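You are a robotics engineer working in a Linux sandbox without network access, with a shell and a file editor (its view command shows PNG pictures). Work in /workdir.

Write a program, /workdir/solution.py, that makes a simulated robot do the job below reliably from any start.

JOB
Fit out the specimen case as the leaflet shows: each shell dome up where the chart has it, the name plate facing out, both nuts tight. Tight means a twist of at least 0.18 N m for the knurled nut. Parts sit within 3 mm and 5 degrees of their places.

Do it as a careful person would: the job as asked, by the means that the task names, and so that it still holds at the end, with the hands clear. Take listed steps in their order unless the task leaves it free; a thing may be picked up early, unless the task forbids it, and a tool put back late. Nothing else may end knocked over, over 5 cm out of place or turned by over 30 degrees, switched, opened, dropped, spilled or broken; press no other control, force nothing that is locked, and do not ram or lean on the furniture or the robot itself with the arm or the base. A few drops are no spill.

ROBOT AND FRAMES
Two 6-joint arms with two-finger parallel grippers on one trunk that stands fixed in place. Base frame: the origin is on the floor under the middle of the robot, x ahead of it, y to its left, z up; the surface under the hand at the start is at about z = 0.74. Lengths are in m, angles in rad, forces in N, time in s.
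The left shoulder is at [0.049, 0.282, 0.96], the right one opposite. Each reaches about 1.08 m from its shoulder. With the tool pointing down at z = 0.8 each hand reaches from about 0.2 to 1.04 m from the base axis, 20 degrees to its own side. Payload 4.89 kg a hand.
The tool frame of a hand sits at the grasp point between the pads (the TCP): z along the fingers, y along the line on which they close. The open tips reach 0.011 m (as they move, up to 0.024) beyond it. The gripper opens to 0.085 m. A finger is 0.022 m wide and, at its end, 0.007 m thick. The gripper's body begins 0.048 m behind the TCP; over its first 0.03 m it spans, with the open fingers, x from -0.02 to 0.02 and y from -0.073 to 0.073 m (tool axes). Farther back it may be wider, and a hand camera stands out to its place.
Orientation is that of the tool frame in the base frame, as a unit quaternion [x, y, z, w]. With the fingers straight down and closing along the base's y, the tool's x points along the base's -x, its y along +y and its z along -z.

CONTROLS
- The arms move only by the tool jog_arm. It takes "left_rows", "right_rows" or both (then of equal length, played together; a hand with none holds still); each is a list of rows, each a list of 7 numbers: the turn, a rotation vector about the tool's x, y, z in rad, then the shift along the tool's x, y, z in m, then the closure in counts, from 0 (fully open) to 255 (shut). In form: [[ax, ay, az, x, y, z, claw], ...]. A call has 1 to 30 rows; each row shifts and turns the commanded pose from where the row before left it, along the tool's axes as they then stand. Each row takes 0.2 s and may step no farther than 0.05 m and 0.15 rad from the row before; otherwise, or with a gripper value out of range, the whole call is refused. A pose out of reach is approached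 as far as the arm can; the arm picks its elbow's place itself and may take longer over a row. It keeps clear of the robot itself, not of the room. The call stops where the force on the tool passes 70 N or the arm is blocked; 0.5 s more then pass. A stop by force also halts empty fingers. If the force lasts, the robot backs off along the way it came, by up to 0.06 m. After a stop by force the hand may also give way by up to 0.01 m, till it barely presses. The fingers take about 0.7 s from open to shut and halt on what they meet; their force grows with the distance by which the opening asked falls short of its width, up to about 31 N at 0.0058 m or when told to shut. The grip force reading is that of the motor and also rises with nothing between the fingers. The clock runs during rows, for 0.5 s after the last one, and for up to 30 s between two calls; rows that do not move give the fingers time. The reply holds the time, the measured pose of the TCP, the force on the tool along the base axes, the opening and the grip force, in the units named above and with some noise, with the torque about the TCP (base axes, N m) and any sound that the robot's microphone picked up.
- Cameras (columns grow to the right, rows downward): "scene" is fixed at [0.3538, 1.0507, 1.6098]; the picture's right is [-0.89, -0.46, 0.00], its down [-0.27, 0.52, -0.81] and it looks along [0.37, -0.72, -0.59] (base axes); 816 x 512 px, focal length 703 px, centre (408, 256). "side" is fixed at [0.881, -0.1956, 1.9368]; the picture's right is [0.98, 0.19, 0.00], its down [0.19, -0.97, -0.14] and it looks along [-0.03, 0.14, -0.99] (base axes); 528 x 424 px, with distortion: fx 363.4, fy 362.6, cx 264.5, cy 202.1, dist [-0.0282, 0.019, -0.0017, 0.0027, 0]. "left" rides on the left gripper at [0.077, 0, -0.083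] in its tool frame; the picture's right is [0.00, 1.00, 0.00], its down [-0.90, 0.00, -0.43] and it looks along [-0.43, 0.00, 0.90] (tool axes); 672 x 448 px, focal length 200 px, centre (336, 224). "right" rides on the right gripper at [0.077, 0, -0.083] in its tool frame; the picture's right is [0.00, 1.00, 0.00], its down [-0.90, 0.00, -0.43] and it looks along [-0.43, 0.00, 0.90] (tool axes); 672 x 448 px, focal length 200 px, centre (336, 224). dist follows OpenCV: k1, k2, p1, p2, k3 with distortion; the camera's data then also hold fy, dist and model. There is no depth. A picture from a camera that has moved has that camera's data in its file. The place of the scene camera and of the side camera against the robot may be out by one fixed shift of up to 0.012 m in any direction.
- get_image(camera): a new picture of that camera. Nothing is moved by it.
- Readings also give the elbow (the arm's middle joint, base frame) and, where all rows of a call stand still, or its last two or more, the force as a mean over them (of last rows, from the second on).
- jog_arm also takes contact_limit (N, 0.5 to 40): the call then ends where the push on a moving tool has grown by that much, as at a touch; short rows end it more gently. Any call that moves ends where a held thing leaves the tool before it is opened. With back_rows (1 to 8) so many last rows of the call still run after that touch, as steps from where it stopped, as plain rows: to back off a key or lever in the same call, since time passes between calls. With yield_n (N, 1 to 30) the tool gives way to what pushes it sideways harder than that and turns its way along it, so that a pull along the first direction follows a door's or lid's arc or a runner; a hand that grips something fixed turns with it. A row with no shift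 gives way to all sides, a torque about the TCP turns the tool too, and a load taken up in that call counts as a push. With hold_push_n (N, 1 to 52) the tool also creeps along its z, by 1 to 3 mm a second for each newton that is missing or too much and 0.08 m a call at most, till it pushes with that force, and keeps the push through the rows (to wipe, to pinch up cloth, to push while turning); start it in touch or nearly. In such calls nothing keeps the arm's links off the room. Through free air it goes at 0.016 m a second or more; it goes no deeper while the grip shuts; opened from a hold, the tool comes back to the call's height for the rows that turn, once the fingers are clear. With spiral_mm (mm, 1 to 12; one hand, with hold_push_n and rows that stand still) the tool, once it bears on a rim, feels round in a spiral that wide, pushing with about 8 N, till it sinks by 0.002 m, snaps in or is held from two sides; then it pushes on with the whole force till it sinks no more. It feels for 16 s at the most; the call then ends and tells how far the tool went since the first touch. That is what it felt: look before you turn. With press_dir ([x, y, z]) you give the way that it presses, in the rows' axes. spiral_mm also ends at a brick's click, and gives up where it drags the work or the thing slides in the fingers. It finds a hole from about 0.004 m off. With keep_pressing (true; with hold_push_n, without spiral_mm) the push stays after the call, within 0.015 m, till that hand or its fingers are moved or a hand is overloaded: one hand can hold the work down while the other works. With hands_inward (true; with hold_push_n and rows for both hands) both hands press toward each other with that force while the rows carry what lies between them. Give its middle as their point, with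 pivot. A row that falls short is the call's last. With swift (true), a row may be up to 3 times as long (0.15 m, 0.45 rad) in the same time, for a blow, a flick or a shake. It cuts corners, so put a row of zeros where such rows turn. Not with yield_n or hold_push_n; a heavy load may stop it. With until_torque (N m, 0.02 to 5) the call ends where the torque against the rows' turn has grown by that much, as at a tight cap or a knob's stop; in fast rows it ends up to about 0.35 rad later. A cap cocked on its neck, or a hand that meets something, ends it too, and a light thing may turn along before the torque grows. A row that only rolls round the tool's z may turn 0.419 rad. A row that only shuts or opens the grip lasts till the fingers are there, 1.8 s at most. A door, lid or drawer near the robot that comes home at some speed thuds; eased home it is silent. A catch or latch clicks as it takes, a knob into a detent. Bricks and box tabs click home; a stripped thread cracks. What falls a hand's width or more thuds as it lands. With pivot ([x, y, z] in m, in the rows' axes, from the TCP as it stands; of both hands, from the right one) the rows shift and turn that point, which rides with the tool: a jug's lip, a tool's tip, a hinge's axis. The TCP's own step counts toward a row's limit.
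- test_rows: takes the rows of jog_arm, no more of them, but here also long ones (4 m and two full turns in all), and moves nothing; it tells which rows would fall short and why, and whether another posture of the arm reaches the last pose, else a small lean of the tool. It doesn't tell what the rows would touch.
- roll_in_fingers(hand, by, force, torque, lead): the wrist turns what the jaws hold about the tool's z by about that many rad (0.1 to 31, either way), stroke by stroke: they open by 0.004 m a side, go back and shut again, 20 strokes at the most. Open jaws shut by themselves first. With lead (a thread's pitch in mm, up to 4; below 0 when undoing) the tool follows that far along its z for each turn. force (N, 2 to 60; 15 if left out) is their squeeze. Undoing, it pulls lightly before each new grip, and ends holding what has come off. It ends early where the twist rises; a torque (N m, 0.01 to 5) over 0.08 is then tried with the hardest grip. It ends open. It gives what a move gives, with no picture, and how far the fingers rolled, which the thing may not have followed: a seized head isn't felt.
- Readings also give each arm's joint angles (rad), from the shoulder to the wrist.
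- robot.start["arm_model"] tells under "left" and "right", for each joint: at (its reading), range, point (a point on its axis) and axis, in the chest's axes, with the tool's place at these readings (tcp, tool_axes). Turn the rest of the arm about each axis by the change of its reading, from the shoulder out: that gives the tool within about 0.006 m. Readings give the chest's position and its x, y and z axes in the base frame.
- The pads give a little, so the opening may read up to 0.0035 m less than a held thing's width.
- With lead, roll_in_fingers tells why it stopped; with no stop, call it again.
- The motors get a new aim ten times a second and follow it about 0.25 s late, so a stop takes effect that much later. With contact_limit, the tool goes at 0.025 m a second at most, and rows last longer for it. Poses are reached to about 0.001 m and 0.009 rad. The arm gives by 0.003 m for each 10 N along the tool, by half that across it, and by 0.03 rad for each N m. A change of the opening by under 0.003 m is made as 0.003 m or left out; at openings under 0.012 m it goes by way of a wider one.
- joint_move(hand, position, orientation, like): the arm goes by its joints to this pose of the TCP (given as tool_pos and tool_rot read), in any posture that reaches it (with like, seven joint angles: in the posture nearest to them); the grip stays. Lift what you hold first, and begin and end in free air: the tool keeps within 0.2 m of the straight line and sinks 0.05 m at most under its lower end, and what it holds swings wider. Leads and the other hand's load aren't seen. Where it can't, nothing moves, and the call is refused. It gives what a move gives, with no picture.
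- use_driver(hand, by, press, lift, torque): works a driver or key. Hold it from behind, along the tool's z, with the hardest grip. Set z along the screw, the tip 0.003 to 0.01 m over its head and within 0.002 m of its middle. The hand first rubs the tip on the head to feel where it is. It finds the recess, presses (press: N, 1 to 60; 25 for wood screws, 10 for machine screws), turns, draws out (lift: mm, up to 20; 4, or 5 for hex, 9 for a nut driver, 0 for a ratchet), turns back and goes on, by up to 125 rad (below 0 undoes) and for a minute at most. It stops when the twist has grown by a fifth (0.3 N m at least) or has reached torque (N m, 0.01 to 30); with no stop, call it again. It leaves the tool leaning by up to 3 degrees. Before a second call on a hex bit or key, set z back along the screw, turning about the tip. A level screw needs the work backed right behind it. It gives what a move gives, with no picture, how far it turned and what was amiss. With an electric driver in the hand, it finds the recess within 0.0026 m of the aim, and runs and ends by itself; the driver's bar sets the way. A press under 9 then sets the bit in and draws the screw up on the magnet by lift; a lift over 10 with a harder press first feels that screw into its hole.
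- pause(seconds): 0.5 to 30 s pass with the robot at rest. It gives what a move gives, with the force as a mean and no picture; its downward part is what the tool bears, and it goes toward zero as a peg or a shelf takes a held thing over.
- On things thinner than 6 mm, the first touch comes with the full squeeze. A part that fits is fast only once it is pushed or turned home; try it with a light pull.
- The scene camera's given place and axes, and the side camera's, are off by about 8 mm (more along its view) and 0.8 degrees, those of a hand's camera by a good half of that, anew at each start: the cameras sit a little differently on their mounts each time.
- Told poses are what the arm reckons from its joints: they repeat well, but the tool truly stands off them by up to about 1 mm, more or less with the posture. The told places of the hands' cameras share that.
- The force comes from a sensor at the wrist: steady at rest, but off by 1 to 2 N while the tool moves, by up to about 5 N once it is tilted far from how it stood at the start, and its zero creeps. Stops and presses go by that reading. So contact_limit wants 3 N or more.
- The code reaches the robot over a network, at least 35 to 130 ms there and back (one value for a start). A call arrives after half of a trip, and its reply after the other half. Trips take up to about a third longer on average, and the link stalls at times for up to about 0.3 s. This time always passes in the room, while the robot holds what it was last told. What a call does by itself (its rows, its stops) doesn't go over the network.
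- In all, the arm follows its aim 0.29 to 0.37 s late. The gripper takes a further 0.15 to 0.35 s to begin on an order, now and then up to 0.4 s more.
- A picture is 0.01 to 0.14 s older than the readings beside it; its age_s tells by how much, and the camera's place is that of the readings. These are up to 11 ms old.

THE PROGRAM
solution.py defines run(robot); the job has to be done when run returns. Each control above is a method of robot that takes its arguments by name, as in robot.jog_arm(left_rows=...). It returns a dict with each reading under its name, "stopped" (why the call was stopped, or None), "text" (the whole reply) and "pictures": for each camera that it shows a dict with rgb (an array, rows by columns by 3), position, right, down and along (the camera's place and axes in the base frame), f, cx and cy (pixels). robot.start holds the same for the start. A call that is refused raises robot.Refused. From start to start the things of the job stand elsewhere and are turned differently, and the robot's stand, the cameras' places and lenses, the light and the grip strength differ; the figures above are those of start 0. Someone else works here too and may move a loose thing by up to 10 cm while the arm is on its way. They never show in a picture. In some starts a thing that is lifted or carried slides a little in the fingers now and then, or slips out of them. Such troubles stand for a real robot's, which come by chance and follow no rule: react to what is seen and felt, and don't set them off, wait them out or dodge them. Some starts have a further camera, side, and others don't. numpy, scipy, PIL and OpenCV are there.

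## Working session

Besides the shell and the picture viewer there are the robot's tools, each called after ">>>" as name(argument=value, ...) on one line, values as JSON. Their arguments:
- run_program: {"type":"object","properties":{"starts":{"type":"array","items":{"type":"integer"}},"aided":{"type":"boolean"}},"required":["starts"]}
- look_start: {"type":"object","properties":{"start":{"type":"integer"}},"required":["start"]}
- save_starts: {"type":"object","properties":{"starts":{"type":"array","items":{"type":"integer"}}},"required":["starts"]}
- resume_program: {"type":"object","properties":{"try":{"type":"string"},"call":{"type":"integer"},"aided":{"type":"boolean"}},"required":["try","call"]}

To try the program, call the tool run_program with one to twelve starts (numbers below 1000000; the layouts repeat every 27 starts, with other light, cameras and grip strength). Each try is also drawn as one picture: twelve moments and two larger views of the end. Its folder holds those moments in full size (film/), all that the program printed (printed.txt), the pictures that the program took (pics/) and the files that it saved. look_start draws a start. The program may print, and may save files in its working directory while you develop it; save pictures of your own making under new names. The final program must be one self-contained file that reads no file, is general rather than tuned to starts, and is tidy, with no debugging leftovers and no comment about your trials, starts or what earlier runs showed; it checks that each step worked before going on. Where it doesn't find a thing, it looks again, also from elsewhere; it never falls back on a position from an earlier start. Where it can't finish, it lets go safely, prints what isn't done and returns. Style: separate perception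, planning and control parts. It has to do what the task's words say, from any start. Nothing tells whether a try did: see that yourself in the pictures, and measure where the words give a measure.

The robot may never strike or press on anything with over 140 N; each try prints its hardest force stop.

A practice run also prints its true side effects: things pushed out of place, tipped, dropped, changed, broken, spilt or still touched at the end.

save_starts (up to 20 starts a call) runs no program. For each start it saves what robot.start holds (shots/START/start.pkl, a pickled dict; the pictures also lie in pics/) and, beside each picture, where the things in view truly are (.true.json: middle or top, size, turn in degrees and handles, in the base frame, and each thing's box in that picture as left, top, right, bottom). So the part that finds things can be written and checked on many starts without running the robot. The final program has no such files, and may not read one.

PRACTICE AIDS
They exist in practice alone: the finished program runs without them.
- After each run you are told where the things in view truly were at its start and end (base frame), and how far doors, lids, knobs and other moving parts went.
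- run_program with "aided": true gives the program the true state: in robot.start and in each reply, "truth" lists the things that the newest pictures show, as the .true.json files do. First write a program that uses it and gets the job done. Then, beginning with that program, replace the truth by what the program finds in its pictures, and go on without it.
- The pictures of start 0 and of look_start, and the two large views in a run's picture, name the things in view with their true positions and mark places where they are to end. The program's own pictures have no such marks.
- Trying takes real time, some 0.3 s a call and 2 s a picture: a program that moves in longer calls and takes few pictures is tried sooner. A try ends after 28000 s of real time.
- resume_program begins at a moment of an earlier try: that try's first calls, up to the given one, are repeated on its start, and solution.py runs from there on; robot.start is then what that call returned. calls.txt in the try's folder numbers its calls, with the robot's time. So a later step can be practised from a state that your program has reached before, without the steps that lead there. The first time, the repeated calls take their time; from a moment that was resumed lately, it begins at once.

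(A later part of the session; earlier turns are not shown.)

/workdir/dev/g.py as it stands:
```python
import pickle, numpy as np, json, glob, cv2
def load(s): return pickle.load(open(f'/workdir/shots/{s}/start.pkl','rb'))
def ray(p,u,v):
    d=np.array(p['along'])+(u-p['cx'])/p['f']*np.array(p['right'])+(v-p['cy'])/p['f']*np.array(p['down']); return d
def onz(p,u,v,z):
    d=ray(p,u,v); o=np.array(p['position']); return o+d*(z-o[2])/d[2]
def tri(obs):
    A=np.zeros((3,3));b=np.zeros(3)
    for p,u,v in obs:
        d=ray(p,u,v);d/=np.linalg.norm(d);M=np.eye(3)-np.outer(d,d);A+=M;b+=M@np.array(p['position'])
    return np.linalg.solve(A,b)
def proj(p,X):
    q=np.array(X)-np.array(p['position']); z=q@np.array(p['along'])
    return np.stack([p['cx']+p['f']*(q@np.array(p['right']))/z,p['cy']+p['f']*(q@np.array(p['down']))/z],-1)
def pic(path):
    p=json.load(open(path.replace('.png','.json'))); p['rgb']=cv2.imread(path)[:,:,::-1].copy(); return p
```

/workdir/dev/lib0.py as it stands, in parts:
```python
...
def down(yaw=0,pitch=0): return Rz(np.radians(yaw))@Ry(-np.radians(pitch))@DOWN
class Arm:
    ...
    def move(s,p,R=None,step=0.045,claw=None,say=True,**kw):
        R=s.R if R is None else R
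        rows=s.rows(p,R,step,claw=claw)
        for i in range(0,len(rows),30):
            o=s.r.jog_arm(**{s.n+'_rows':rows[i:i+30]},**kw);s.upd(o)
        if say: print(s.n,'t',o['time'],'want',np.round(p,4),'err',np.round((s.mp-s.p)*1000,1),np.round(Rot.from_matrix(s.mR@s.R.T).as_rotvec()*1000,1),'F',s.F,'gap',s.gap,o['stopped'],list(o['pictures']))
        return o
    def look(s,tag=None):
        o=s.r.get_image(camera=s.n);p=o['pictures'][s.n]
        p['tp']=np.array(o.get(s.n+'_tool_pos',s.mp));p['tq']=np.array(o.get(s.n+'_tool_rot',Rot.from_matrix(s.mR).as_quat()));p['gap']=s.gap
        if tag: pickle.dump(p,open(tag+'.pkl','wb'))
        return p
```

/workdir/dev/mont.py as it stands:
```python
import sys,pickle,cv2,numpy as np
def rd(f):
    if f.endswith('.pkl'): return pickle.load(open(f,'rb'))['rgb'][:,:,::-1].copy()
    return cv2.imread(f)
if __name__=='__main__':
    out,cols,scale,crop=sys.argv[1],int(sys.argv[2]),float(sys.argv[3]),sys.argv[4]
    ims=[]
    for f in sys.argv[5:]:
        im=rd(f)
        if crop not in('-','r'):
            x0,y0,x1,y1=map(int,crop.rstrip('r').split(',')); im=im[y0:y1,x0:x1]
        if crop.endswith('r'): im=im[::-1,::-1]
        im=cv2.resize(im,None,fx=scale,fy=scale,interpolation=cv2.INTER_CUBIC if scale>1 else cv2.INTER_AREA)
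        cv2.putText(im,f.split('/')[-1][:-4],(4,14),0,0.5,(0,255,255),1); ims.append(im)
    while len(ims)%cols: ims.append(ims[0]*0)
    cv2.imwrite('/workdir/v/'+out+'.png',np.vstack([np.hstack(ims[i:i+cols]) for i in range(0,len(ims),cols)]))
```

View /workdir/v/a.png

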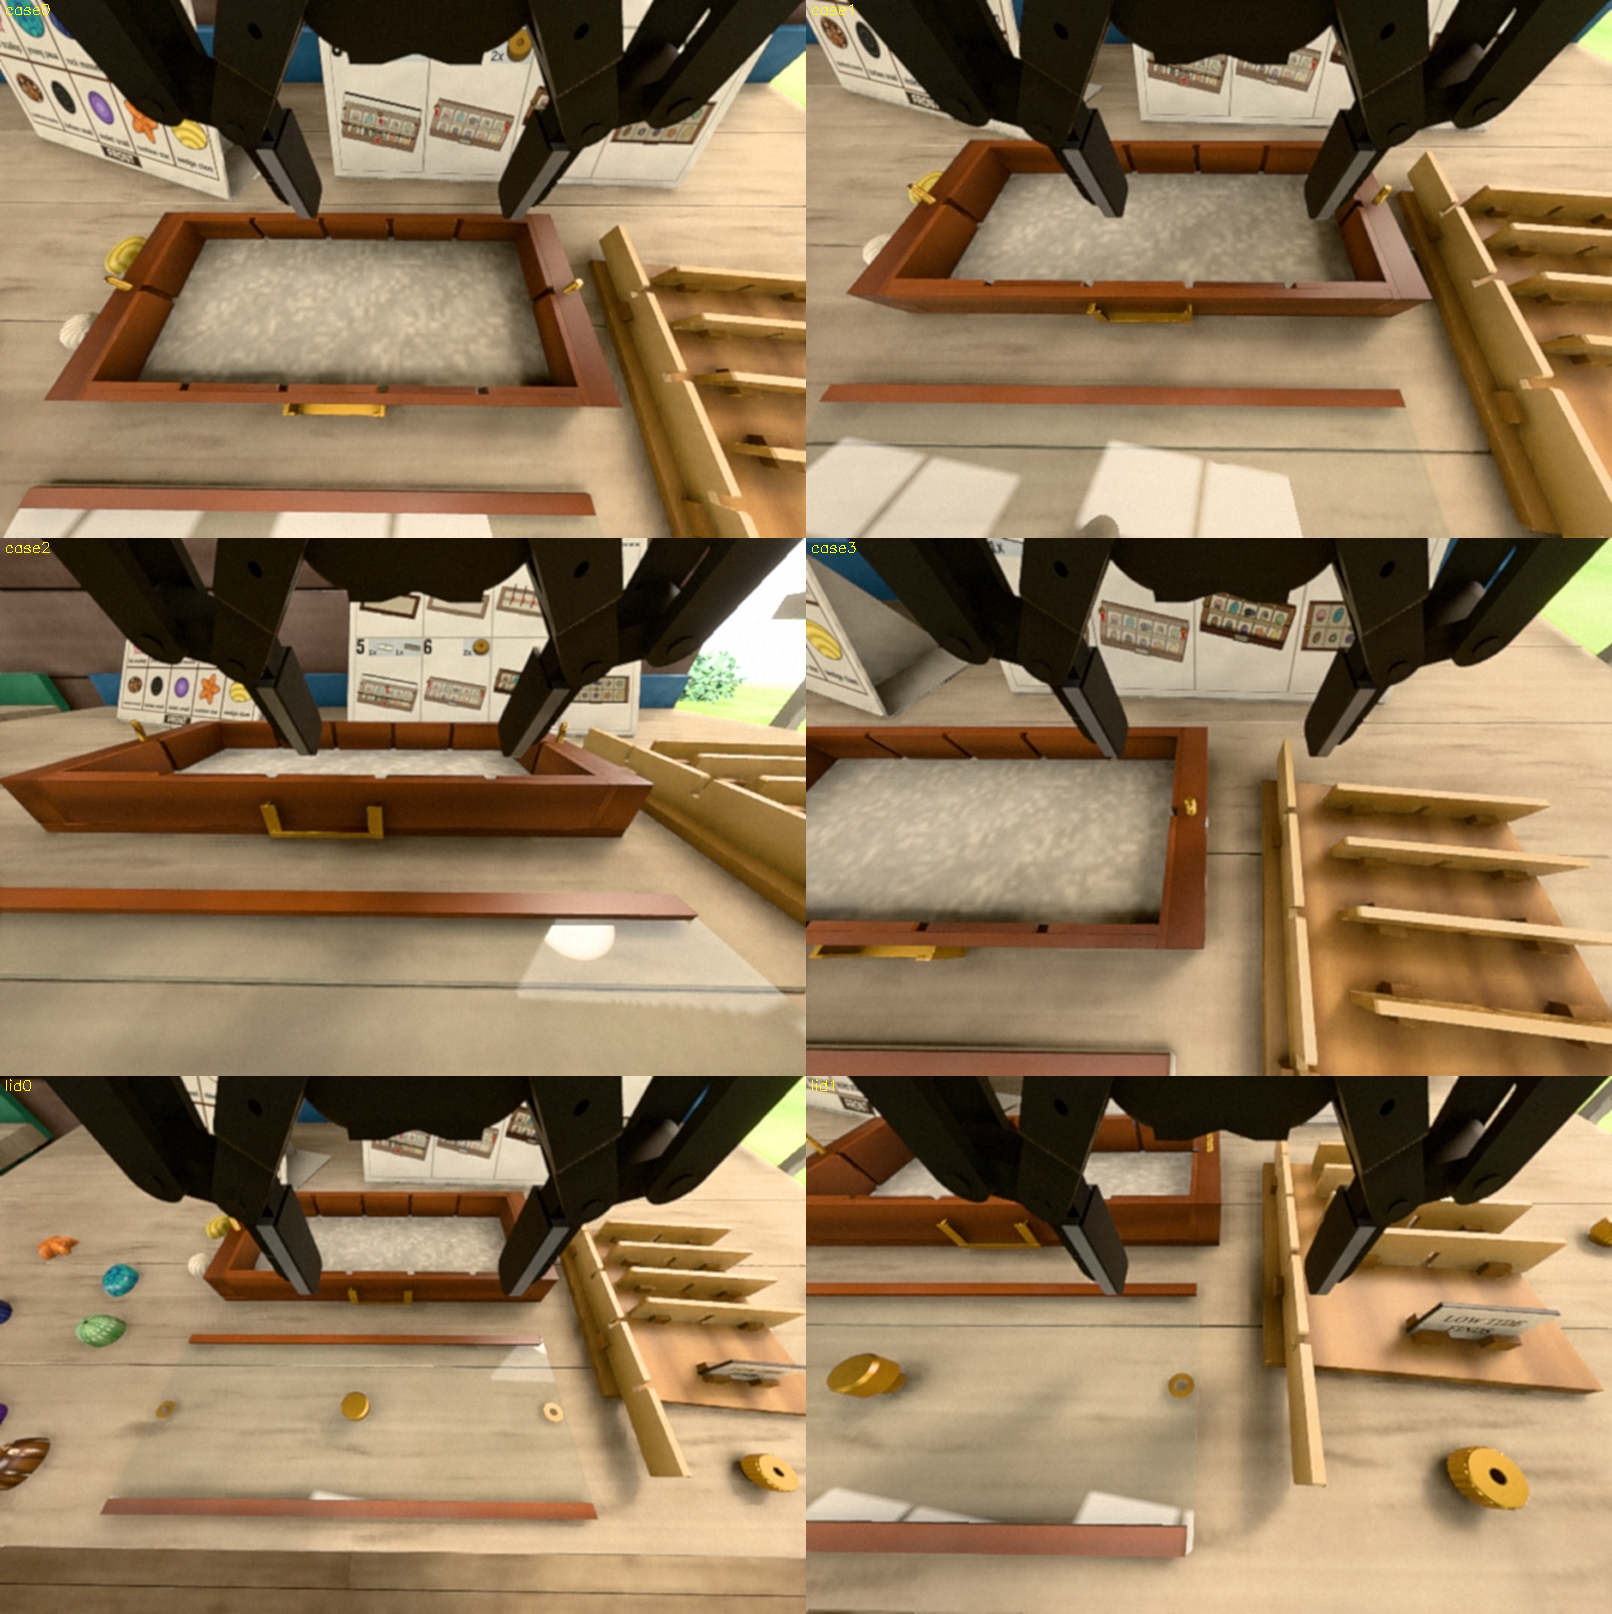

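View /workdir/v/b.png

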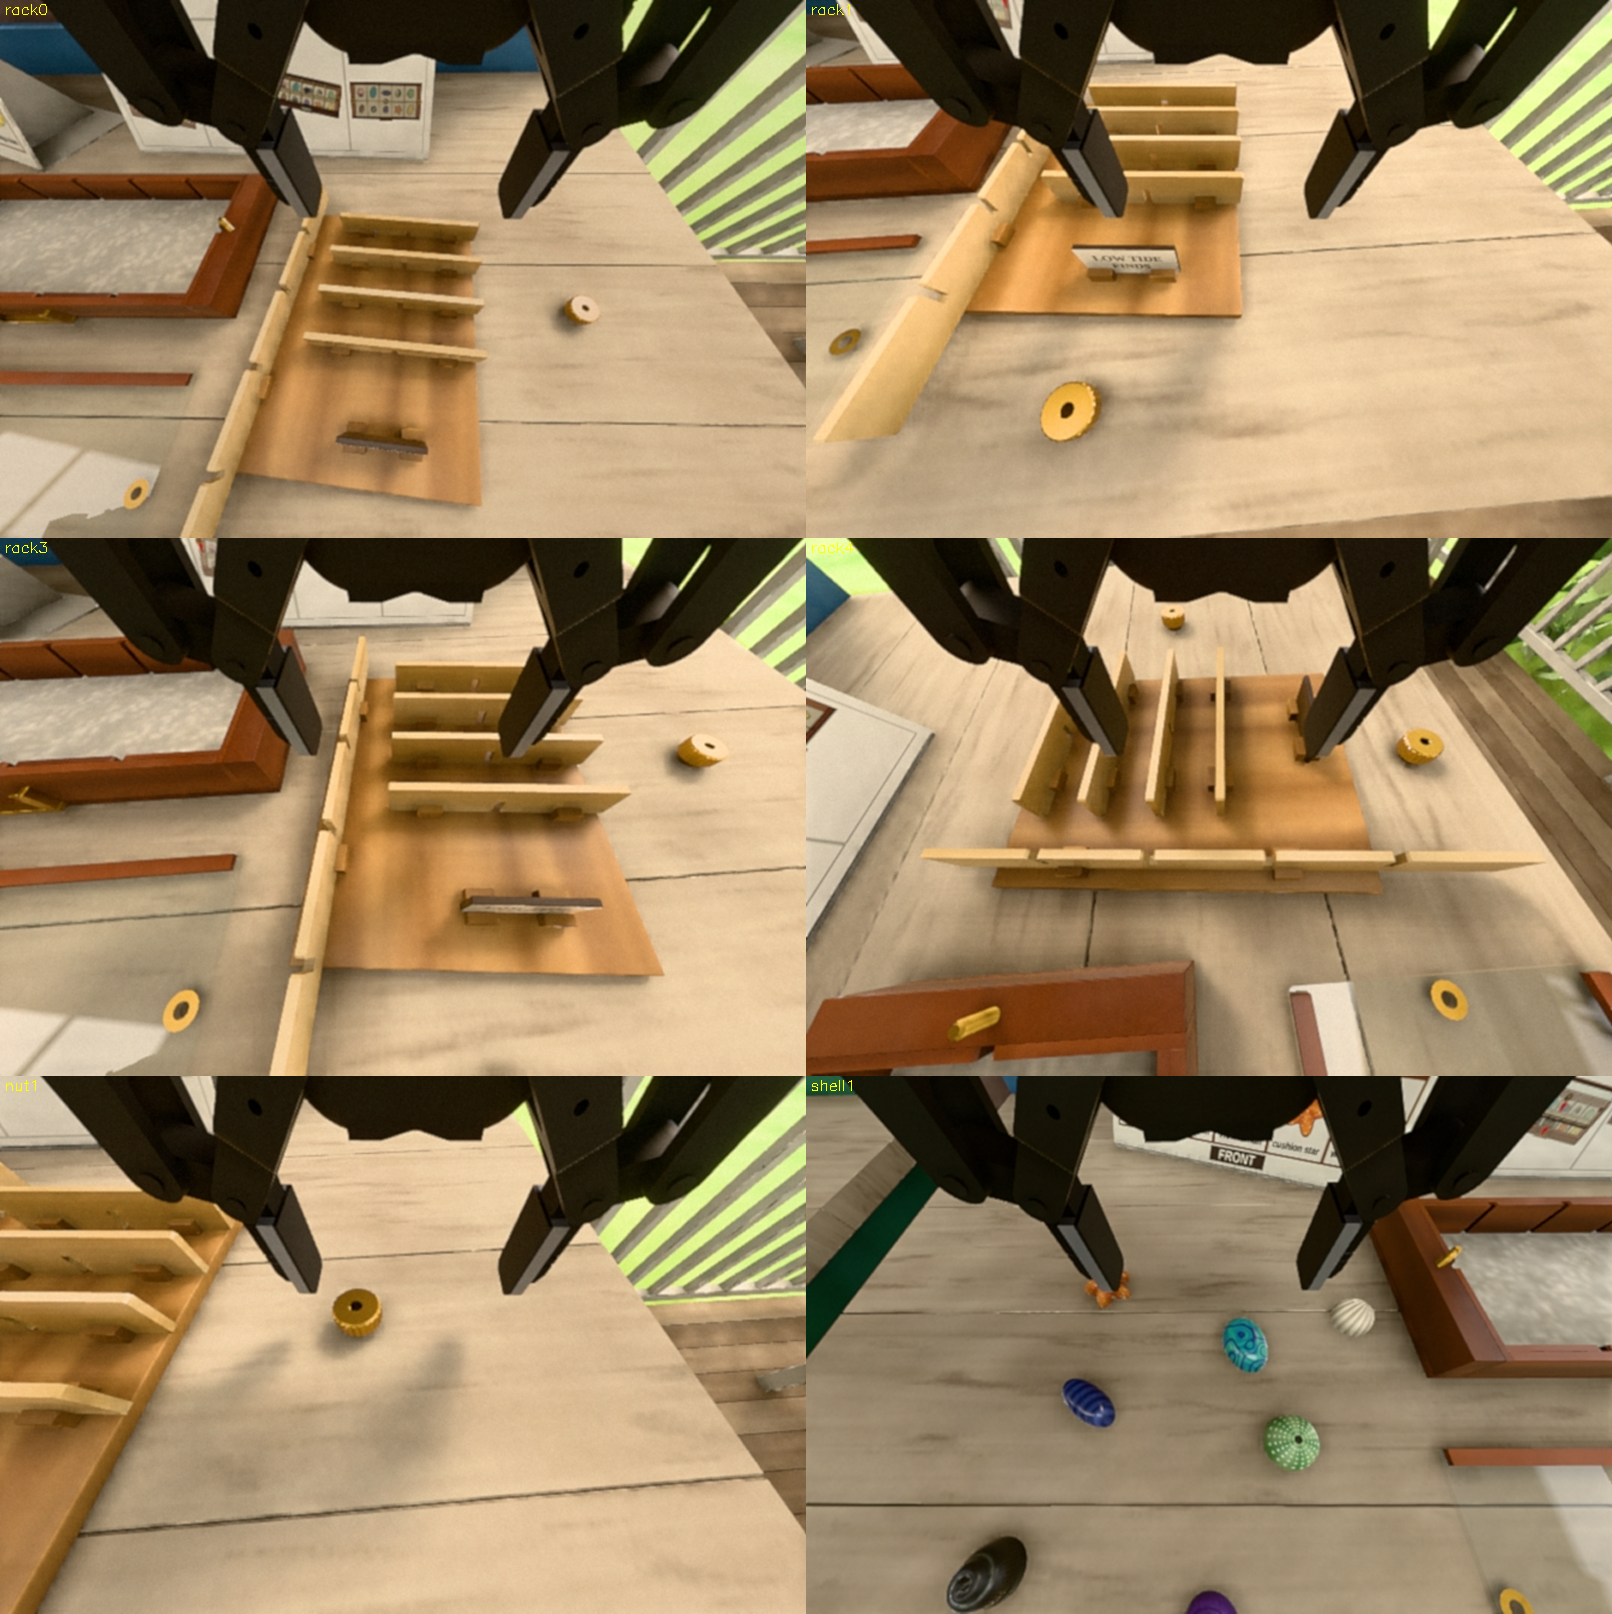

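```bash
cd /workdir
cat dev/lib0.py > solution.py; cat >> solution.py <<'E'
def cl(gap): return int(np.clip(255*(1-gap/0.085),0,255))
def run(robot):
    R=Arm(robot,'right');L=Arm(robot,'left')
    R.move([0.86,-0.223,0.86],down(),claw=cl(0.05))
    R.move([0.86,-0.223,0.775],down(),contact_limit=8);R.look('g0')
    R.move([0.86,-0.223,0.775],down(),claw=255)
    print(robot.pause(seconds=1)['right_ft_force'])
    R.move([0.86,-0.223,0.780],down(),step=0.002)
    o=robot.pause(seconds=1);print(o['right_ft_force'],o['right_moment'])
    R.move([0.86,-0.223,0.785],down(),step=0.002);R.look('g1')
    o=robot.pause(seconds=1);print(o['right_ft_force'],o['right_moment'])
    R.move([0.86,-0.223,0.775],down(),step=0.002)
    # lid by the left hand
    L.move([0.70,-0.022+0.2,0.95],down())
    R.move(R.p,claw=cl(0.05));R.move([0.86,-0.223,0.9]);R.move([0.75,-0.4,0.95])
    L.move([0.70,-0.022,0.85],down(-90));L.look('k0')
    L.move([0.70,-0.022,0.768],claw=cl(0.05),contact_limit=8);L.look('k1')
    L.move(L.p,claw=255)
    o=robot.pause(seconds=1);print(o['left_ft_force'],o['left_moment'])
    L.move([0.70,-0.022,0.85],step=0.01);L.look('k2')
    o=robot.pause(seconds=1);print(o['left_ft_force'],o['left_moment'])
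    L.move([0.65,0.3,0.85],step=0.02)
    R.move([0.86,-0.223,0.86],down(),claw=cl(0.05))
    R.move([0.86,-0.223,0.775],down(),contact_limit=8)
    R.move([0.86,-0.223,0.775],down(),claw=255)
    for k in range(1,5):
        R.move([0.86-0.04*k,-0.223+0.0*k,0.775],step=0.005)
    R.look('g2')
    R.move(R.p,claw=cl(0.05));R.move(R.p+[0,0,0.1])
E
```

```text
(no output)
```

>>> run_program(starts=[0])

```text
start 0: the program ran to its end; ended at 62 s after 35 calls; force stops 0; side effects: sc lid is still touched; picture: runs/005_start0/film.png
truly, at the start (base frame, m): specimen case middle [0.901, -0.05, 0.767], turned -90.0 degrees; long divider middle [0.812, -0.284, 0.761], turned -5.0 degrees; short divider middle [0.922, -0.4, 0.761], turned -95.0 degrees; short divider middle [0.88, -0.396, 0.761], turned -95.0 degrees; short divider middle [0.838, -0.392, 0.761], turned -95.0 degrees; short divider middle [0.796, -0.388, 0.761], turned -95.0 degrees; name plate middle [0.733, -0.382, 0.762], turned -95.0 degrees; fan scallop middle [0.645, 0.409, 0.746], turned -157.0 degrees; young paua middle [0.854, 0.272, 0.747], turned -160.0 degrees; rock mussel middle [0.808, 0.39, 0.747], turned 52.0 degrees; ribbed cockle middle [0.879, 0.18, 0.748], turned 41.0 degrees; sea urchin middle [0.781, 0.246, 0.75], turned 57.0 degrees; spotted cowrie middle [0.654, 0.238, 0.75], turned 173.0 degrees; turban snail middle [0.712, 0.423, 0.752], turned 104.0 degrees; violet snail middle [0.688, 0.299, 0.75], turned -143.0 degrees; cushion star middle [0.914, 0.395, 0.746], turned 99.0 degrees
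truly, at the end (base frame, m): specimen case middle [0.748, -0.051, 0.767], turned -91.0 degrees; long divider middle [0.812, -0.284, 0.761], turned -5.0 degrees; short divider middle [0.922, -0.4, 0.761], turned -95.0 degrees; short divider middle [0.88, -0.396, 0.761], turned -95.0 degrees; short divider middle [0.838, -0.392, 0.761], turned -95.0 degrees; short divider middle [0.796, -0.388, 0.761], turned -95.0 degrees; name plate middle [0.733, -0.382, 0.762], turned -95.0 degrees; fan scallop middle [0.645, 0.409, 0.746], turned -157.0 degrees; young paua middle [0.854, 0.272, 0.747], turned -160.0 degrees; rock mussel middle [0.808, 0.39, 0.747], turned 52.0 degrees; ribbed cockle middle [0.879, 0.18, 0.748], turned 41.0 degrees; sea urchin middle [0.781, 0.246, 0.75], turned 57.0 degrees; spotted cowrie middle [0.654, 0.238, 0.75], turned 173.0 degrees; turban snail middle [0.712, 0.423, 0.752], turned 104.0 degrees; violet snail middle [0.688, 0.299, 0.75], turned -143.0 degrees; cushion star middle [0.914, 0.395, 0.746], turned 99.0 degrees
.7 want [ 0.86  -0.223  0.78 ] err [-0.4 -0.2 -1.2] [-8.  4. -2.] F [ 0.   0.8 -4.5] gap 0.024 None []
[-0.6, 0.3, -4.3] [-0.31, -0.09, 0.0]
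right t 13.5 want [ 0.86  -0.223  0.785] err [-0.1 -0.4 -1.8] [-12.   6.  -2.] F [ 0.3  1.2 -4.3] gap 0.024 None []
[0.0, 1.0, -4.7] [-0.49, 0.07, 0.04]
right t 16.9 want [ 0.86  -0.223  0.775] err [ 0.2 -0.3  0.2] [ 6.  2. -2.] F [ 0.2 -1.5 -0.1] gap 0.024 None []
left t 18.8 want [0.7   0.178 0.95 ] err [-0.8 -0.4  0. ] [2. 2. 0.] F [-0.4  0.   0.5] gap 0.0853 None []
right t 20.2 want [ 0.86  -0.223  0.775] err [0.  0.1 0.2] [ 0.  2. -2.] F [-0.1  0.5 -0.2] gap 0.0508 None []
right t 21.4 want [ 0.86  -0.223  0.9  ] err [-0.4 -0.1  0.2] [ 2.  2. -2.] F [-0.3  0.8 -0.6] gap 0.0508 None []
right t 23.1 want [ 0.75 -0.4   0.95] err [ 0.1 -0.5  0.5] [ 4.  0. -2.] F [-0.3  0.7 -0.9] gap 0.0508 None []
left t 26.1 want [ 0.7   -0.022  0.85 ] err [-0.2  0.3  0.5] [-0.   2.8 -0. ] F [0.2 0.3 0. ] gap 0.0853 None []
left t 30.1 want [ 0.7   -0.022  0.768] err [0.2 0.2 0.6] [-0.   2.8 -0. ] F [0.3 0.2 1. ] gap 0.0505 None []
left t 31.5 want [ 0.7   -0.022  0.768] err [0.2 0.2 0.5] [-0.   2.8  2.8] F [ 0.2 -0.2  1.2] gap 0.0215 None []
[0.8, 0.6, 0.9] [-0.1, -0.12, 0.01]
left t 35.5 want [ 0.7   -0.022  0.85 ] err [0.  0.8 0.2] [ 2.8  5.7 -0. ] F [ 0.7  0.2 -3.2] gap 0.0215 None []
[0.5, 0.1, -3.1] [0.03, 0.08, -0.01]
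left t 41.1 want [0.65 0.3  0.85] err [ 0.2 -0.6  0.1] [-0.   2.8 -0. ] F [ 0.1 -0.6 -3.1] gap 0.0215 None []
right t 43.0 want [ 0.86  -0.223  0.86 ] err [-0.2  0.9  0.3] [-2.  4. -2.] F [ 0.2  0.4 -0.2] gap 0.0508 None []
right t 47.0 want [ 0.86  -0.223  0.775] err [-0.3  0.3  0.2] [ 0.  2. -2.] F [-0.4  0.3  0.2] gap 0.0508 None []
right t 48.4 want [ 0.86  -0.223  0.775] err [-0.2  0.3  0.2] [ 0.  2. -2.] F [-0.5  0.1  0.1] gap 0.024 None []
right t 50.9 want [ 0.82  -0.223  0.775] err [ 0.3 -0.3 -0.1] [ -2.  -0. -14.] F [ 1.9 -0.6 -0.2] gap 0.024 None []
right t 53.9 want [ 0.78  -0.223  0.775] err [ 0.3 -0.3 -0.2] [ -0.   2. -14.] F [ 1.4  0.  -0.1] gap 0.024 None []
right t 56.4 want [ 0.74  -0.223  0.775] err [ 0.5 -0.1  0.3] [ -0.   2. -14.] F [ 0.7 -0.1 -0.4] gap 0.024 None []
right t 59.6 want [ 0.7   -0.223  0.775] err [ 1.2 -0.3  0.5] [  2.   0. -14.] F [1.6 0.9 0.4] gap 0.024 None []
right t 60.9 want [ 0.7   -0.223  0.775] err [0.8 0.1 0.4] [2. 2. 4.] F [-0.1  0.8 -0.4] gap 0.0495 None []
right t 62.1 want [ 0.7   -0.223  0.875] err [0.6 0.  0. ] [2. 0. 4.] F [ 0.3  0.5 -0.2] gap 0.0495 None []
```

```bash
cd /workdir
cat >> dev/lib0.py <<'E'
def cl(gap): return int(np.clip(255*(1-gap/0.085),0,255))
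def stretch(name,p,R):
    sg=1 if name=='right' else -1
    z=R[:,2];W=np.array(p)-0.242*z-np.array([0.06,-0.42*sg,0.96])
    r=np.hypot(W[0],W[1]);q=np.arctan2(W[1],W[0])-sg*np.arcsin(0.134/r)
    e=np.array([np.cos(q),np.sin(q),0]);n=np.array([-e[1],e[0],0])
    a=np.cross(z,n);a/=np.linalg.norm(a)
    V=W-0.1*a
    return np.hypot(V@e,V[2])
def aim(A,tgt,dist,yaw,pitch):
    R=down(yaw,pitch);c=np.array([0.077,0,-0.083]);d=np.array([-0.2,0,0.98])
    return np.array(tgt)-R@(c+d*dist),R
E
cat dev/lib0.py > solution.py; cat >> solution.py <<'E'
def run(robot):
    R=Arm(robot,'right')
    R.move([0.72,-0.2,0.9],down(),claw=0)
    for k in range(4):
        p=R.look();print(p['position'],p['right'],p['down'],p['tp'],p['tq'])
        robot.pause(seconds=0.5)
    i=0
    def view(t,d,y,pi):
        nonlocal i
        p,Q=aim(R,t,d,y,pi)
        if stretch('right',p,Q)>0.805 or p[2]<0.805 : print('skip',t,d,y,pi,p);return
        R.move([R.p[0],R.p[1],max(R.p[2],0.83)],say=False) if R.p[2]<0.83 else 0
        R.move(p,Q,say=False);q=R.look(f'v{i:02d}');i+=1
        Rc=np.array([q['right'],q['down'],q['along']]).T
        M=np.array([[0,1,0],[-0.9029,0,-0.4299],[-0.4299,0,0.9029]]).T
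        print(i,np.round((R.mp-R.p)*1e3,1),np.round(Rot.from_matrix(Rc@M.T@R.R.T).as_rotvec()*1e3,1),np.round(R.R.T@(q['position']-q['tp']),4))
    C=[0.748,-0.051,0.776]
    for y in (0,45,90,135,90,0,-45,-90,-135): view(C,0.24,y,0)
    for y,pi in ((-90,20),(0,20),(0,-20),(0,40),(90,25)): view(C,0.17,y,pi)
    for t in ([0.748,-0.22,0.776],[0.748,0.12,0.776],[0.67,-0.051,0.776],[0.825,-0.051,0.776]):
        for y,pi in ((0,0),(90,0),(0,25),(-90,0)): view(t,0.135,y,pi)
    for t in ([0.84,-0.39,0.774],[0.74,-0.38,0.774],[0.76,-0.28,0.774]):
        for y,pi in ((0,0),(0,35),(90,0),(90,35),(-90,25)): view(t,0.15,y,pi)
E
```

```text
(no output)
```

>>> resume_program(try="005_start0", call=35)

```text
start 0: the program ran to its end; ended at 175 s after 106 calls; force stops 0; side effects: sc lid is still touched; picture: runs/006_start0/film.png
truly, at the start (base frame, m): specimen case middle [0.901, -0.05, 0.767], turned -90.0 degrees; long divider middle [0.812, -0.284, 0.761], turned -5.0 degrees; short divider middle [0.922, -0.4, 0.761], turned -95.0 degrees; short divider middle [0.88, -0.396, 0.761], turned -95.0 degrees; short divider middle [0.838, -0.392, 0.761], turned -95.0 degrees; short divider middle [0.796, -0.388, 0.761], turned -95.0 degrees; name plate middle [0.733, -0.382, 0.762], turned -95.0 degrees; fan scallop middle [0.645, 0.409, 0.746], turned -157.0 degrees; young paua middle [0.854, 0.272, 0.747], turned -160.0 degrees; rock mussel middle [0.808, 0.39, 0.747], turned 52.0 degrees; ribbed cockle middle [0.879, 0.18, 0.748], turned 41.0 degrees; sea urchin middle [0.781, 0.246, 0.75], turned 57.0 degrees; spotted cowrie middle [0.654, 0.238, 0.75], turned 173.0 degrees; turban snail middle [0.712, 0.423, 0.752], turned 104.0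 degrees; violet snail middle [0.688, 0.299, 0.75], turned -143.0 degrees; cushion star middle [0.914, 0.395, 0.746], turned 99.0 degrees
truly, at the end (base frame, m): specimen case middle [0.748, -0.051, 0.767], turned -91.0 degrees; long divider middle [0.812, -0.284, 0.761], turned -5.0 degrees; short divider middle [0.922, -0.4, 0.761], turned -95.0 degrees; short divider middle [0.88, -0.396, 0.761], turned -95.0 degrees; short divider middle [0.838, -0.392, 0.761], turned -95.0 degrees; short divider middle [0.796, -0.388, 0.761], turned -95.0 degrees; name plate middle [0.733, -0.382, 0.762], turned -95.0 degrees; fan scallop middle [0.645, 0.409, 0.746], turned -157.0 degrees; young paua middle [0.854, 0.272, 0.747], turned -160.0 degrees; rock mussel middle [0.808, 0.39, 0.747], turned 52.0 degrees; ribbed cockle middle [0.879, 0.18, 0.748], turned 41.0 degrees; sea urchin middle [0.781, 0.246, 0.75], turned 57.0 degrees; spotted cowrie middle [0.654, 0.238, 0.75], turned 173.0 degrees; turban snail middle [0.712, 0.423, 0.752], turned 104.0 degrees; violet snail middle [0.688, 0.299, 0.75], turned -143.0 degrees; cushion star middle [0.914, 0.395, 0.746], turned 99.0 degrees
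 -0.3  0.1] [-0.7  1.4 -6.5] [ 0.0772  0.0008 -0.0825]
9 [ 0.7  0.4 -0.1] [-2.3  1.  -3.2] [ 0.0776  0.     -0.0827]
10 [ 0.4 -0.2 -0.2] [-1.4  3.7 -3. ] [ 0.0779  0.0006 -0.0828]
11 [ 0.4  0.4 -0.1] [-2.6  0.1  1.6] [ 0.0767  0.0005 -0.0827]
skip [0.748, -0.051, 0.776] 0.17 0 -20 [ 0.81699967 -0.051       0.83985144]
12 [ 0.4 -0.1  0.1] [-2.9 -0.2 -5.3] [ 0.0769  0.0014 -0.0827]
13 [ 0.2 -0.2 -0.4] [1.2 1.9 1.2] [ 0.0766 -0.0002 -0.0824]
14 [-0.1 -0.7 -0.2] [ 2.1 -0.2 -7.2] [ 0.0768  0.0011 -0.0826]
15 [-0.7  0.1 -0.7] [-1.2 -3.1  1.1] [ 0.0761  0.     -0.0827]
16 [-0.3 -0.2  0.6] [-0.1 -0.1 -0.3] [ 0.0771  0.0007 -0.0826]
17 [-0.2 -0.1 -0.1] [-0.6 -1.   0.2] [ 0.0775  0.0001 -0.0826]
skip [0.748, 0.12, 0.776] 0.135 0 0 [0.798  0.12   0.8253]
18 [-0.3  0.   1.1] [-2.5  3.   1.4] [ 0.0761 -0.0007 -0.0829]
19 [ 0.2 -0.5 -0.2] [-0.7 -1.3 -2.4] [ 0.077   0.001  -0.0825]
20 [0.4 0.  0.3] [-2.1 -1.8  1.4] [ 0.0778  0.     -0.0825]
21 [ 0.6 -0.8 -0.4] [-2.3 -5.6  2.4] [ 0.0772  0.0005 -0.0826]
22 [ 0.3 -0.5  0.2] [-1.2 -0.8 -0.1] [ 0.0759  0.     -0.0825]
23 [ 0.1 -0.2  0.6] [-0.5 -0.   1.3] [ 0.077   0.0008 -0.0824]
24 [-0.2 -0.   0.4] [-2.9 -2.4  2.8] [ 0.0777  0.0001 -0.0824]
25 [0.8 0.1 0.2] [-0.8  4.5 -2.6] [ 0.0761  0.0008 -0.0829]
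26 [ 0.7  0.  -0.2] [-0.2 -1.1  3. ] [ 0.0762 -0.0001 -0.0828]
27 [ 0.5 -0.6  1. ] [-1.5  4.3  3.5] [ 0.0764  0.0008 -0.0829]
28 [ 0.5 -0.1  0. ] [-3.6  0.1  3.4] [ 0.0778  0.0001 -0.0825]
29 [ 0.4 -0.9  0.8] [2.6 1.1 3.5] [ 0.0763  0.0005 -0.0828]
30 [ 0.1 -0.3  1.3] [ 3.1 -1.7  1.8] [ 0.0771  0.0004 -0.0822]
31 [ 0.5 -0.8  0.6] [-2.4  1.7 -0. ] [ 0.0761 -0.0003 -0.0829]
32 [ 0.9 -0.4  1.6] [-4.4 -3.  -0.2] [ 0.0765  0.0001 -0.0829]
33 [ 0.7 11.1  2.8] [   -6.    160.6 -1884.8] [-0.0453  0.1028 -0.0117]
34 [ 54.1 -14.   15.9] [ 750.8 -220.8 2741. ] [-0.1027 -0.036  -0.0304]
35 [ 99.8 -13.9   0.5] [ -92.6  -86.3 2814. ] [-0.101  -0.0363  0.0352]
36 [101.2 -60.9  16.1] [ 525.4  288.1 1232.4] [ 0.0362 -0.1031 -0.0293]
37 [101.3 -15.6  -0.3] [  -2.7  -94.1 1245. ] [ 0.0129 -0.1031 -0.0447]
38 [100.9   2.6   1.2] [  -16.7   162.1 -1877.3] [-0.0442  0.1032 -0.0115]
39 [  33.9 -112.8   15.1] [ 763.9 -209.5 2745.7] [-0.1034 -0.0351 -0.0295]
40 [  79.3 -112.8   -0.3] [ -96.7  -76.5 2823.9] [-0.1015 -0.0351  0.0349]
41 [  80.5 -159.2   15. ] [ 515.9  296.  1248.8] [ 0.034  -0.1034 -0.0299]
42 [  80.3 -114.4   -0.8] [ -10.6  -84.3 1263.1] [ 0.0112 -0.1035 -0.0435]
43 [ 79.9 -96.4   0.6] [  -32.8   145.2 -1862.2] [-0.0424  0.1038 -0.013 ]
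```

```bash
cd /workdir/runs/006_start0; head -16 printed.txt | cut -c1-200; python3 /workdir/dev/mont.py a 6 0.4 r v*.pkl
```

```text
right t 63.6 want [ 0.72 -0.2   0.9 ] err [0.1 0.4 0. ] [ 2.  2. -4.] F [-0.3  0.6 -0.4] gap 0.0853 None []
[ 0.6437 -0.1988  0.9827] [3.e-03 1.e+00 6.e-04] [ 0.9029 -0.003   0.4297] [ 0.7201 -0.1996  0.9   ] [ 0.00199999  0.999997    0.001      -0.001     ]
[ 0.6437 -0.1988  0.9828] [3.e-03 1.e+00 6.e-04] [ 0.9029 -0.0029  0.4299] [ 0.7201 -0.1996  0.9   ] [ 0.00199999  0.999997    0.001      -0.001     ]
[ 0.6437 -0.1988  0.9827] [3.e-03 1.e+00 5.e-04] [ 0.9029 -0.0029  0.4298] [ 0.7201 -0.1996  0.9   ] [ 0.00199999  0.999997    0.001      -0.001     ]
[ 0.6437 -0.1988  0.9827] [3.e-03 1.e+00 5.e-04] [ 0.9029 -0.0029  0.4298] [ 0.7201 -0.1996  0.9   ] [ 0.00199999  0.999997    0.001      -0.001     ]
1 [ 0.8  0.5 -0.2] [-0.7  0.3 -3.2] [ 0.0769  0.0006 -0.0829]
2 [ 0.4  0.2 -0.3] [ 1.2  2.4 -2.1] [ 0.0759  0.0004 -0.0828]
3 [0.8 0.7 0.1] [-3.3 -1.7 -2.1] [ 0.0761  0.0003 -0.0828]
4 [0.7 0.8 0.3] [ 0.8 -2.3 -1.6] [ 0.0761 -0.0003 -0.0825]
5 [0.7 0.6 0.4] [-4.1  2.7 -0.2] [ 0.076  -0.0003 -0.0827]
6 [0.5 0.5 0.4] [-0.8  2.1 -2. ] [ 0.0765  0.0008 -0.0826]
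7 [1.  0.2 0.2] [-0.6  1.7 -0. ] [ 0.0769  0.0008 -0.0828]
8 [ 0.2 -0.3  0.1] [-0.7  1.4 -6.5] [ 0.0772  0.0008 -0.0825]
9 [ 0.7  0.4 -0.1] [-2.3  1.  -3.2] [ 0.0776  0.     -0.0827]
10 [ 0.4 -0.2 -0.2] [-1.4  3.7 -3. ] [ 0.0779  0.0006 -0.0828]
11 [ 0.4  0.4 -0.1] [-2.6  0.1  1.6] [ 0.0767  0.0005 -0.0827]
```

View /workdir/v/a.png

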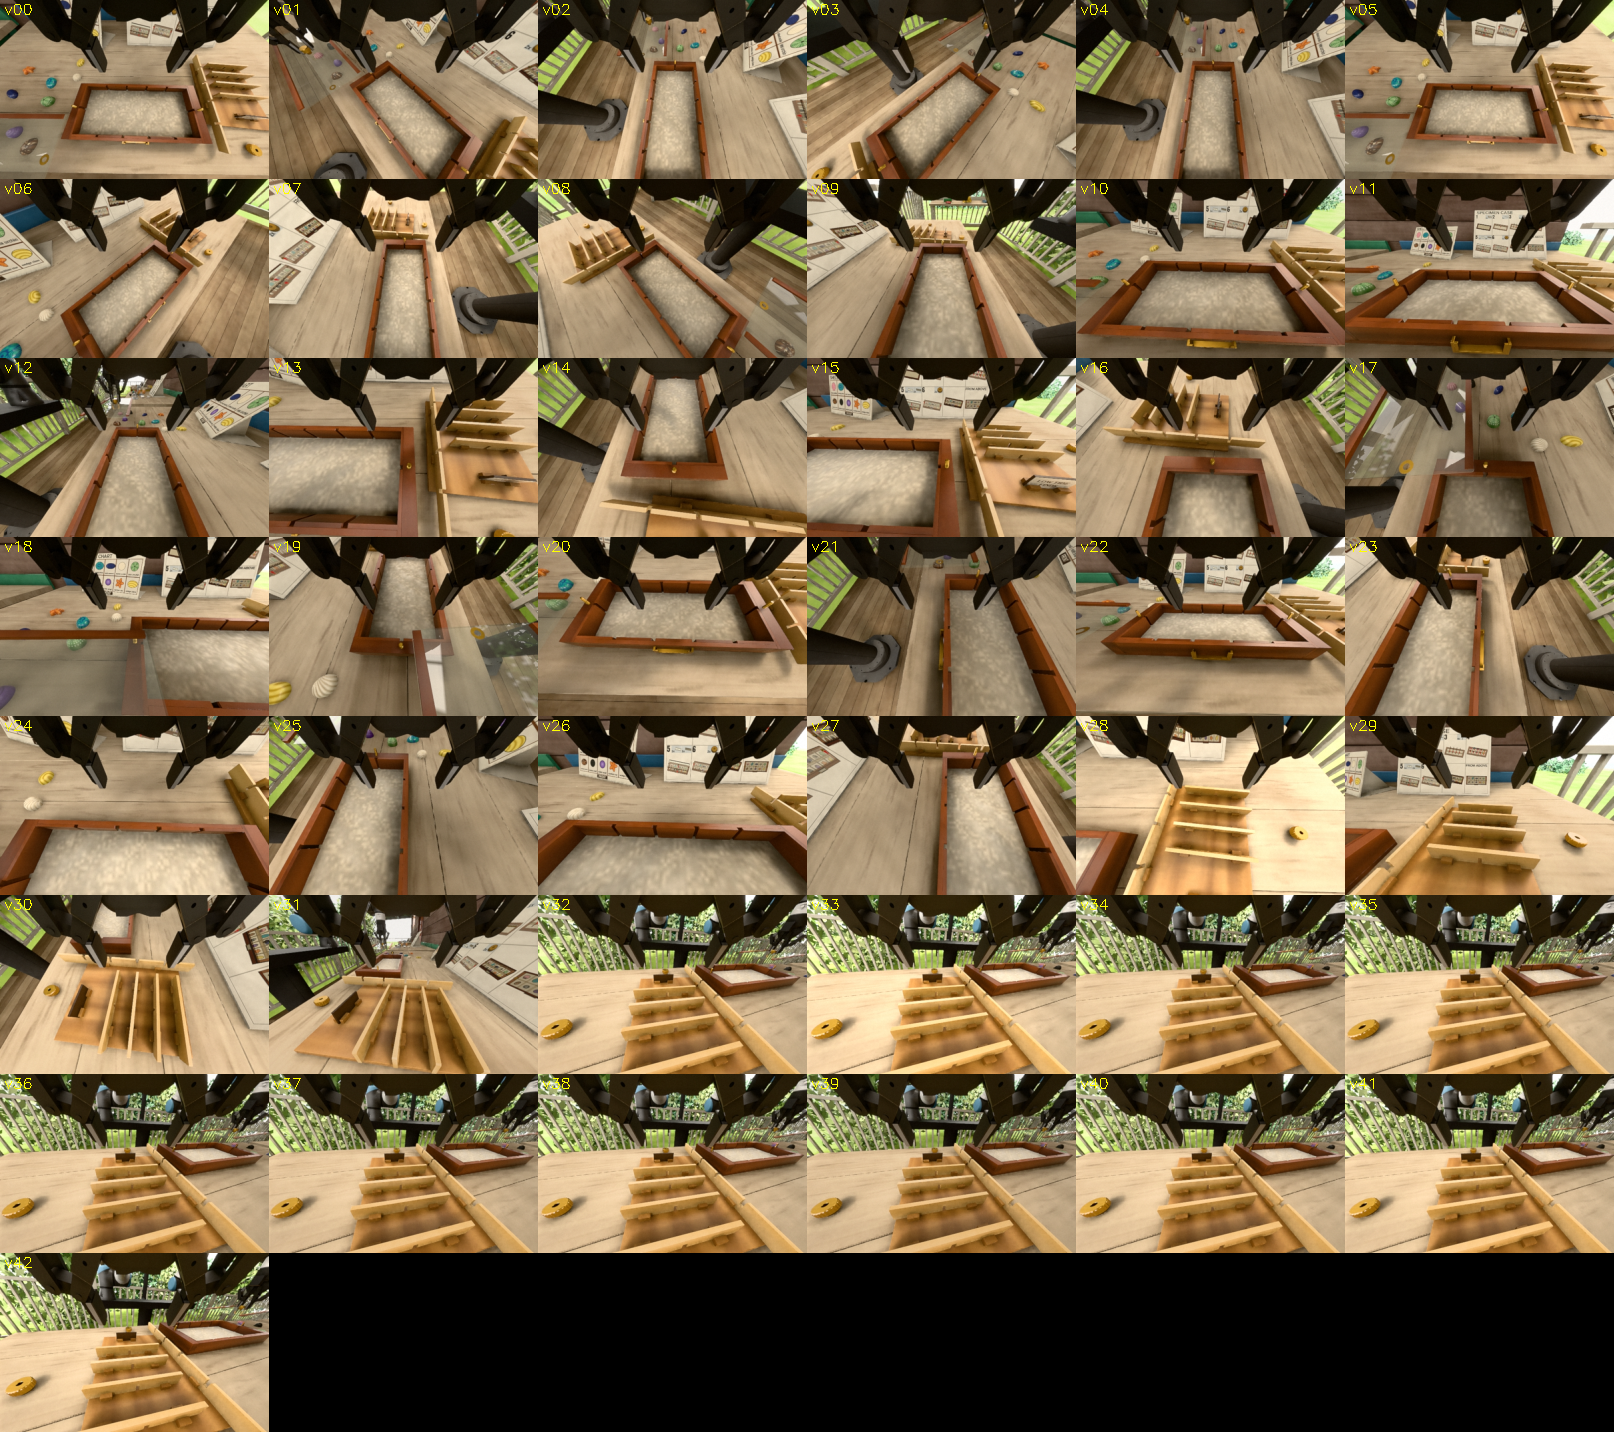

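```bash
cd /workdir/dev; cat > ba.py <<'E'
import pickle,glob,numpy as np,cv2
from scipy.spatial.transform import Rotation as Rot
from scipy.optimize import least_squares
V=[pickle.load(open(f,'rb')) for f in sorted(glob.glob('../runs/006_start0/v*.pkl'))[:33]]
M=np.array([[0,1,0],[-0.9029,0,-0.4299],[-0.4299,0,0.9029]]).T
rel=[]
for p in V:
    p['Rc']=np.array([p['right'],p['down'],p['along']]).T
    u,_,vt=np.linalg.svd(p['Rc']);p['Rc']=u@vt
    Rt=Rot.from_quat(p['tq']).as_matrix()
    rel.append(Rt.T@p['Rc'])
print(np.round(Rot.from_matrix(rel).mean().as_matrix().T,4))
M=Rot.from_matrix(rel).mean().as_matrix()
A=[];b=[]
for p in V:
    Rt=p['Rc']@M.T
    A.append(np.hstack([Rt,np.eye(3)]));b.append(p['position']-p['tp'])
    #print(np.round(Rot.from_matrix(Rt@Rot.from_quat(p['tq']).as_matrix().T).as_rotvec()*1e3,1))
x=np.linalg.lstsq(np.vstack(A),np.hstack(b),rcond=None)[0];print(x*1000)
print(np.round((np.vstack(A)@x-np.hstack(b)).reshape(-1,3)*1000,2).T)
E
python3 ba.py
```

```text
[[ 1.000e-03  1.000e+00  0.000e+00]
 [-9.026e-01  9.000e-04 -4.304e-01]
 [-4.304e-01  4.000e-04  9.026e-01]]
[ 7.68681645e+01  1.46759660e-02 -8.31994711e+01  1.92359908e-01
  6.15645038e-01 -6.11158993e-01]
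[[ 0.3  -0.1   0.1   0.17  0.02  0.05 -0.13  0.09 -0.08  0.17 -0.06 -0.06
   0.12  0.15 -0.07  0.19  0.08 -0.23 -0.07  0.02  0.11  0.03 -0.01 -0.24
  -0.15  0.14 -0.12 -0.07 -0.24 -0.22 -0.05  0.11  0.06]
 [ 0.4  -0.23  0.17 -0.32  0.14  0.11  0.15  0.29 -0.   -0.15  0.17 -0.06
  -0.04 -0.03 -0.    0.04 -0.02  0.11 -0.02 -0.19  0.21 -0.2  -0.21 -0.02
   0.16  0.01 -0.4  -0.07 -0.29  0.03  0.1   0.25 -0.08]
 [-0.25 -0.1   0.09  0.21  0.25  0.19 -0.11  0.08 -0.25 -0.01 -0.15 -0.15
  -0.05  0.01  0.02  0.06 -0.01 -0.07  0.03 -0.03 -0.4   0.22  0.27  0.01
   0.08 -0.15  0.02 -0.14 -0.09  0.23 -0.08 -0.    0.28]]
```

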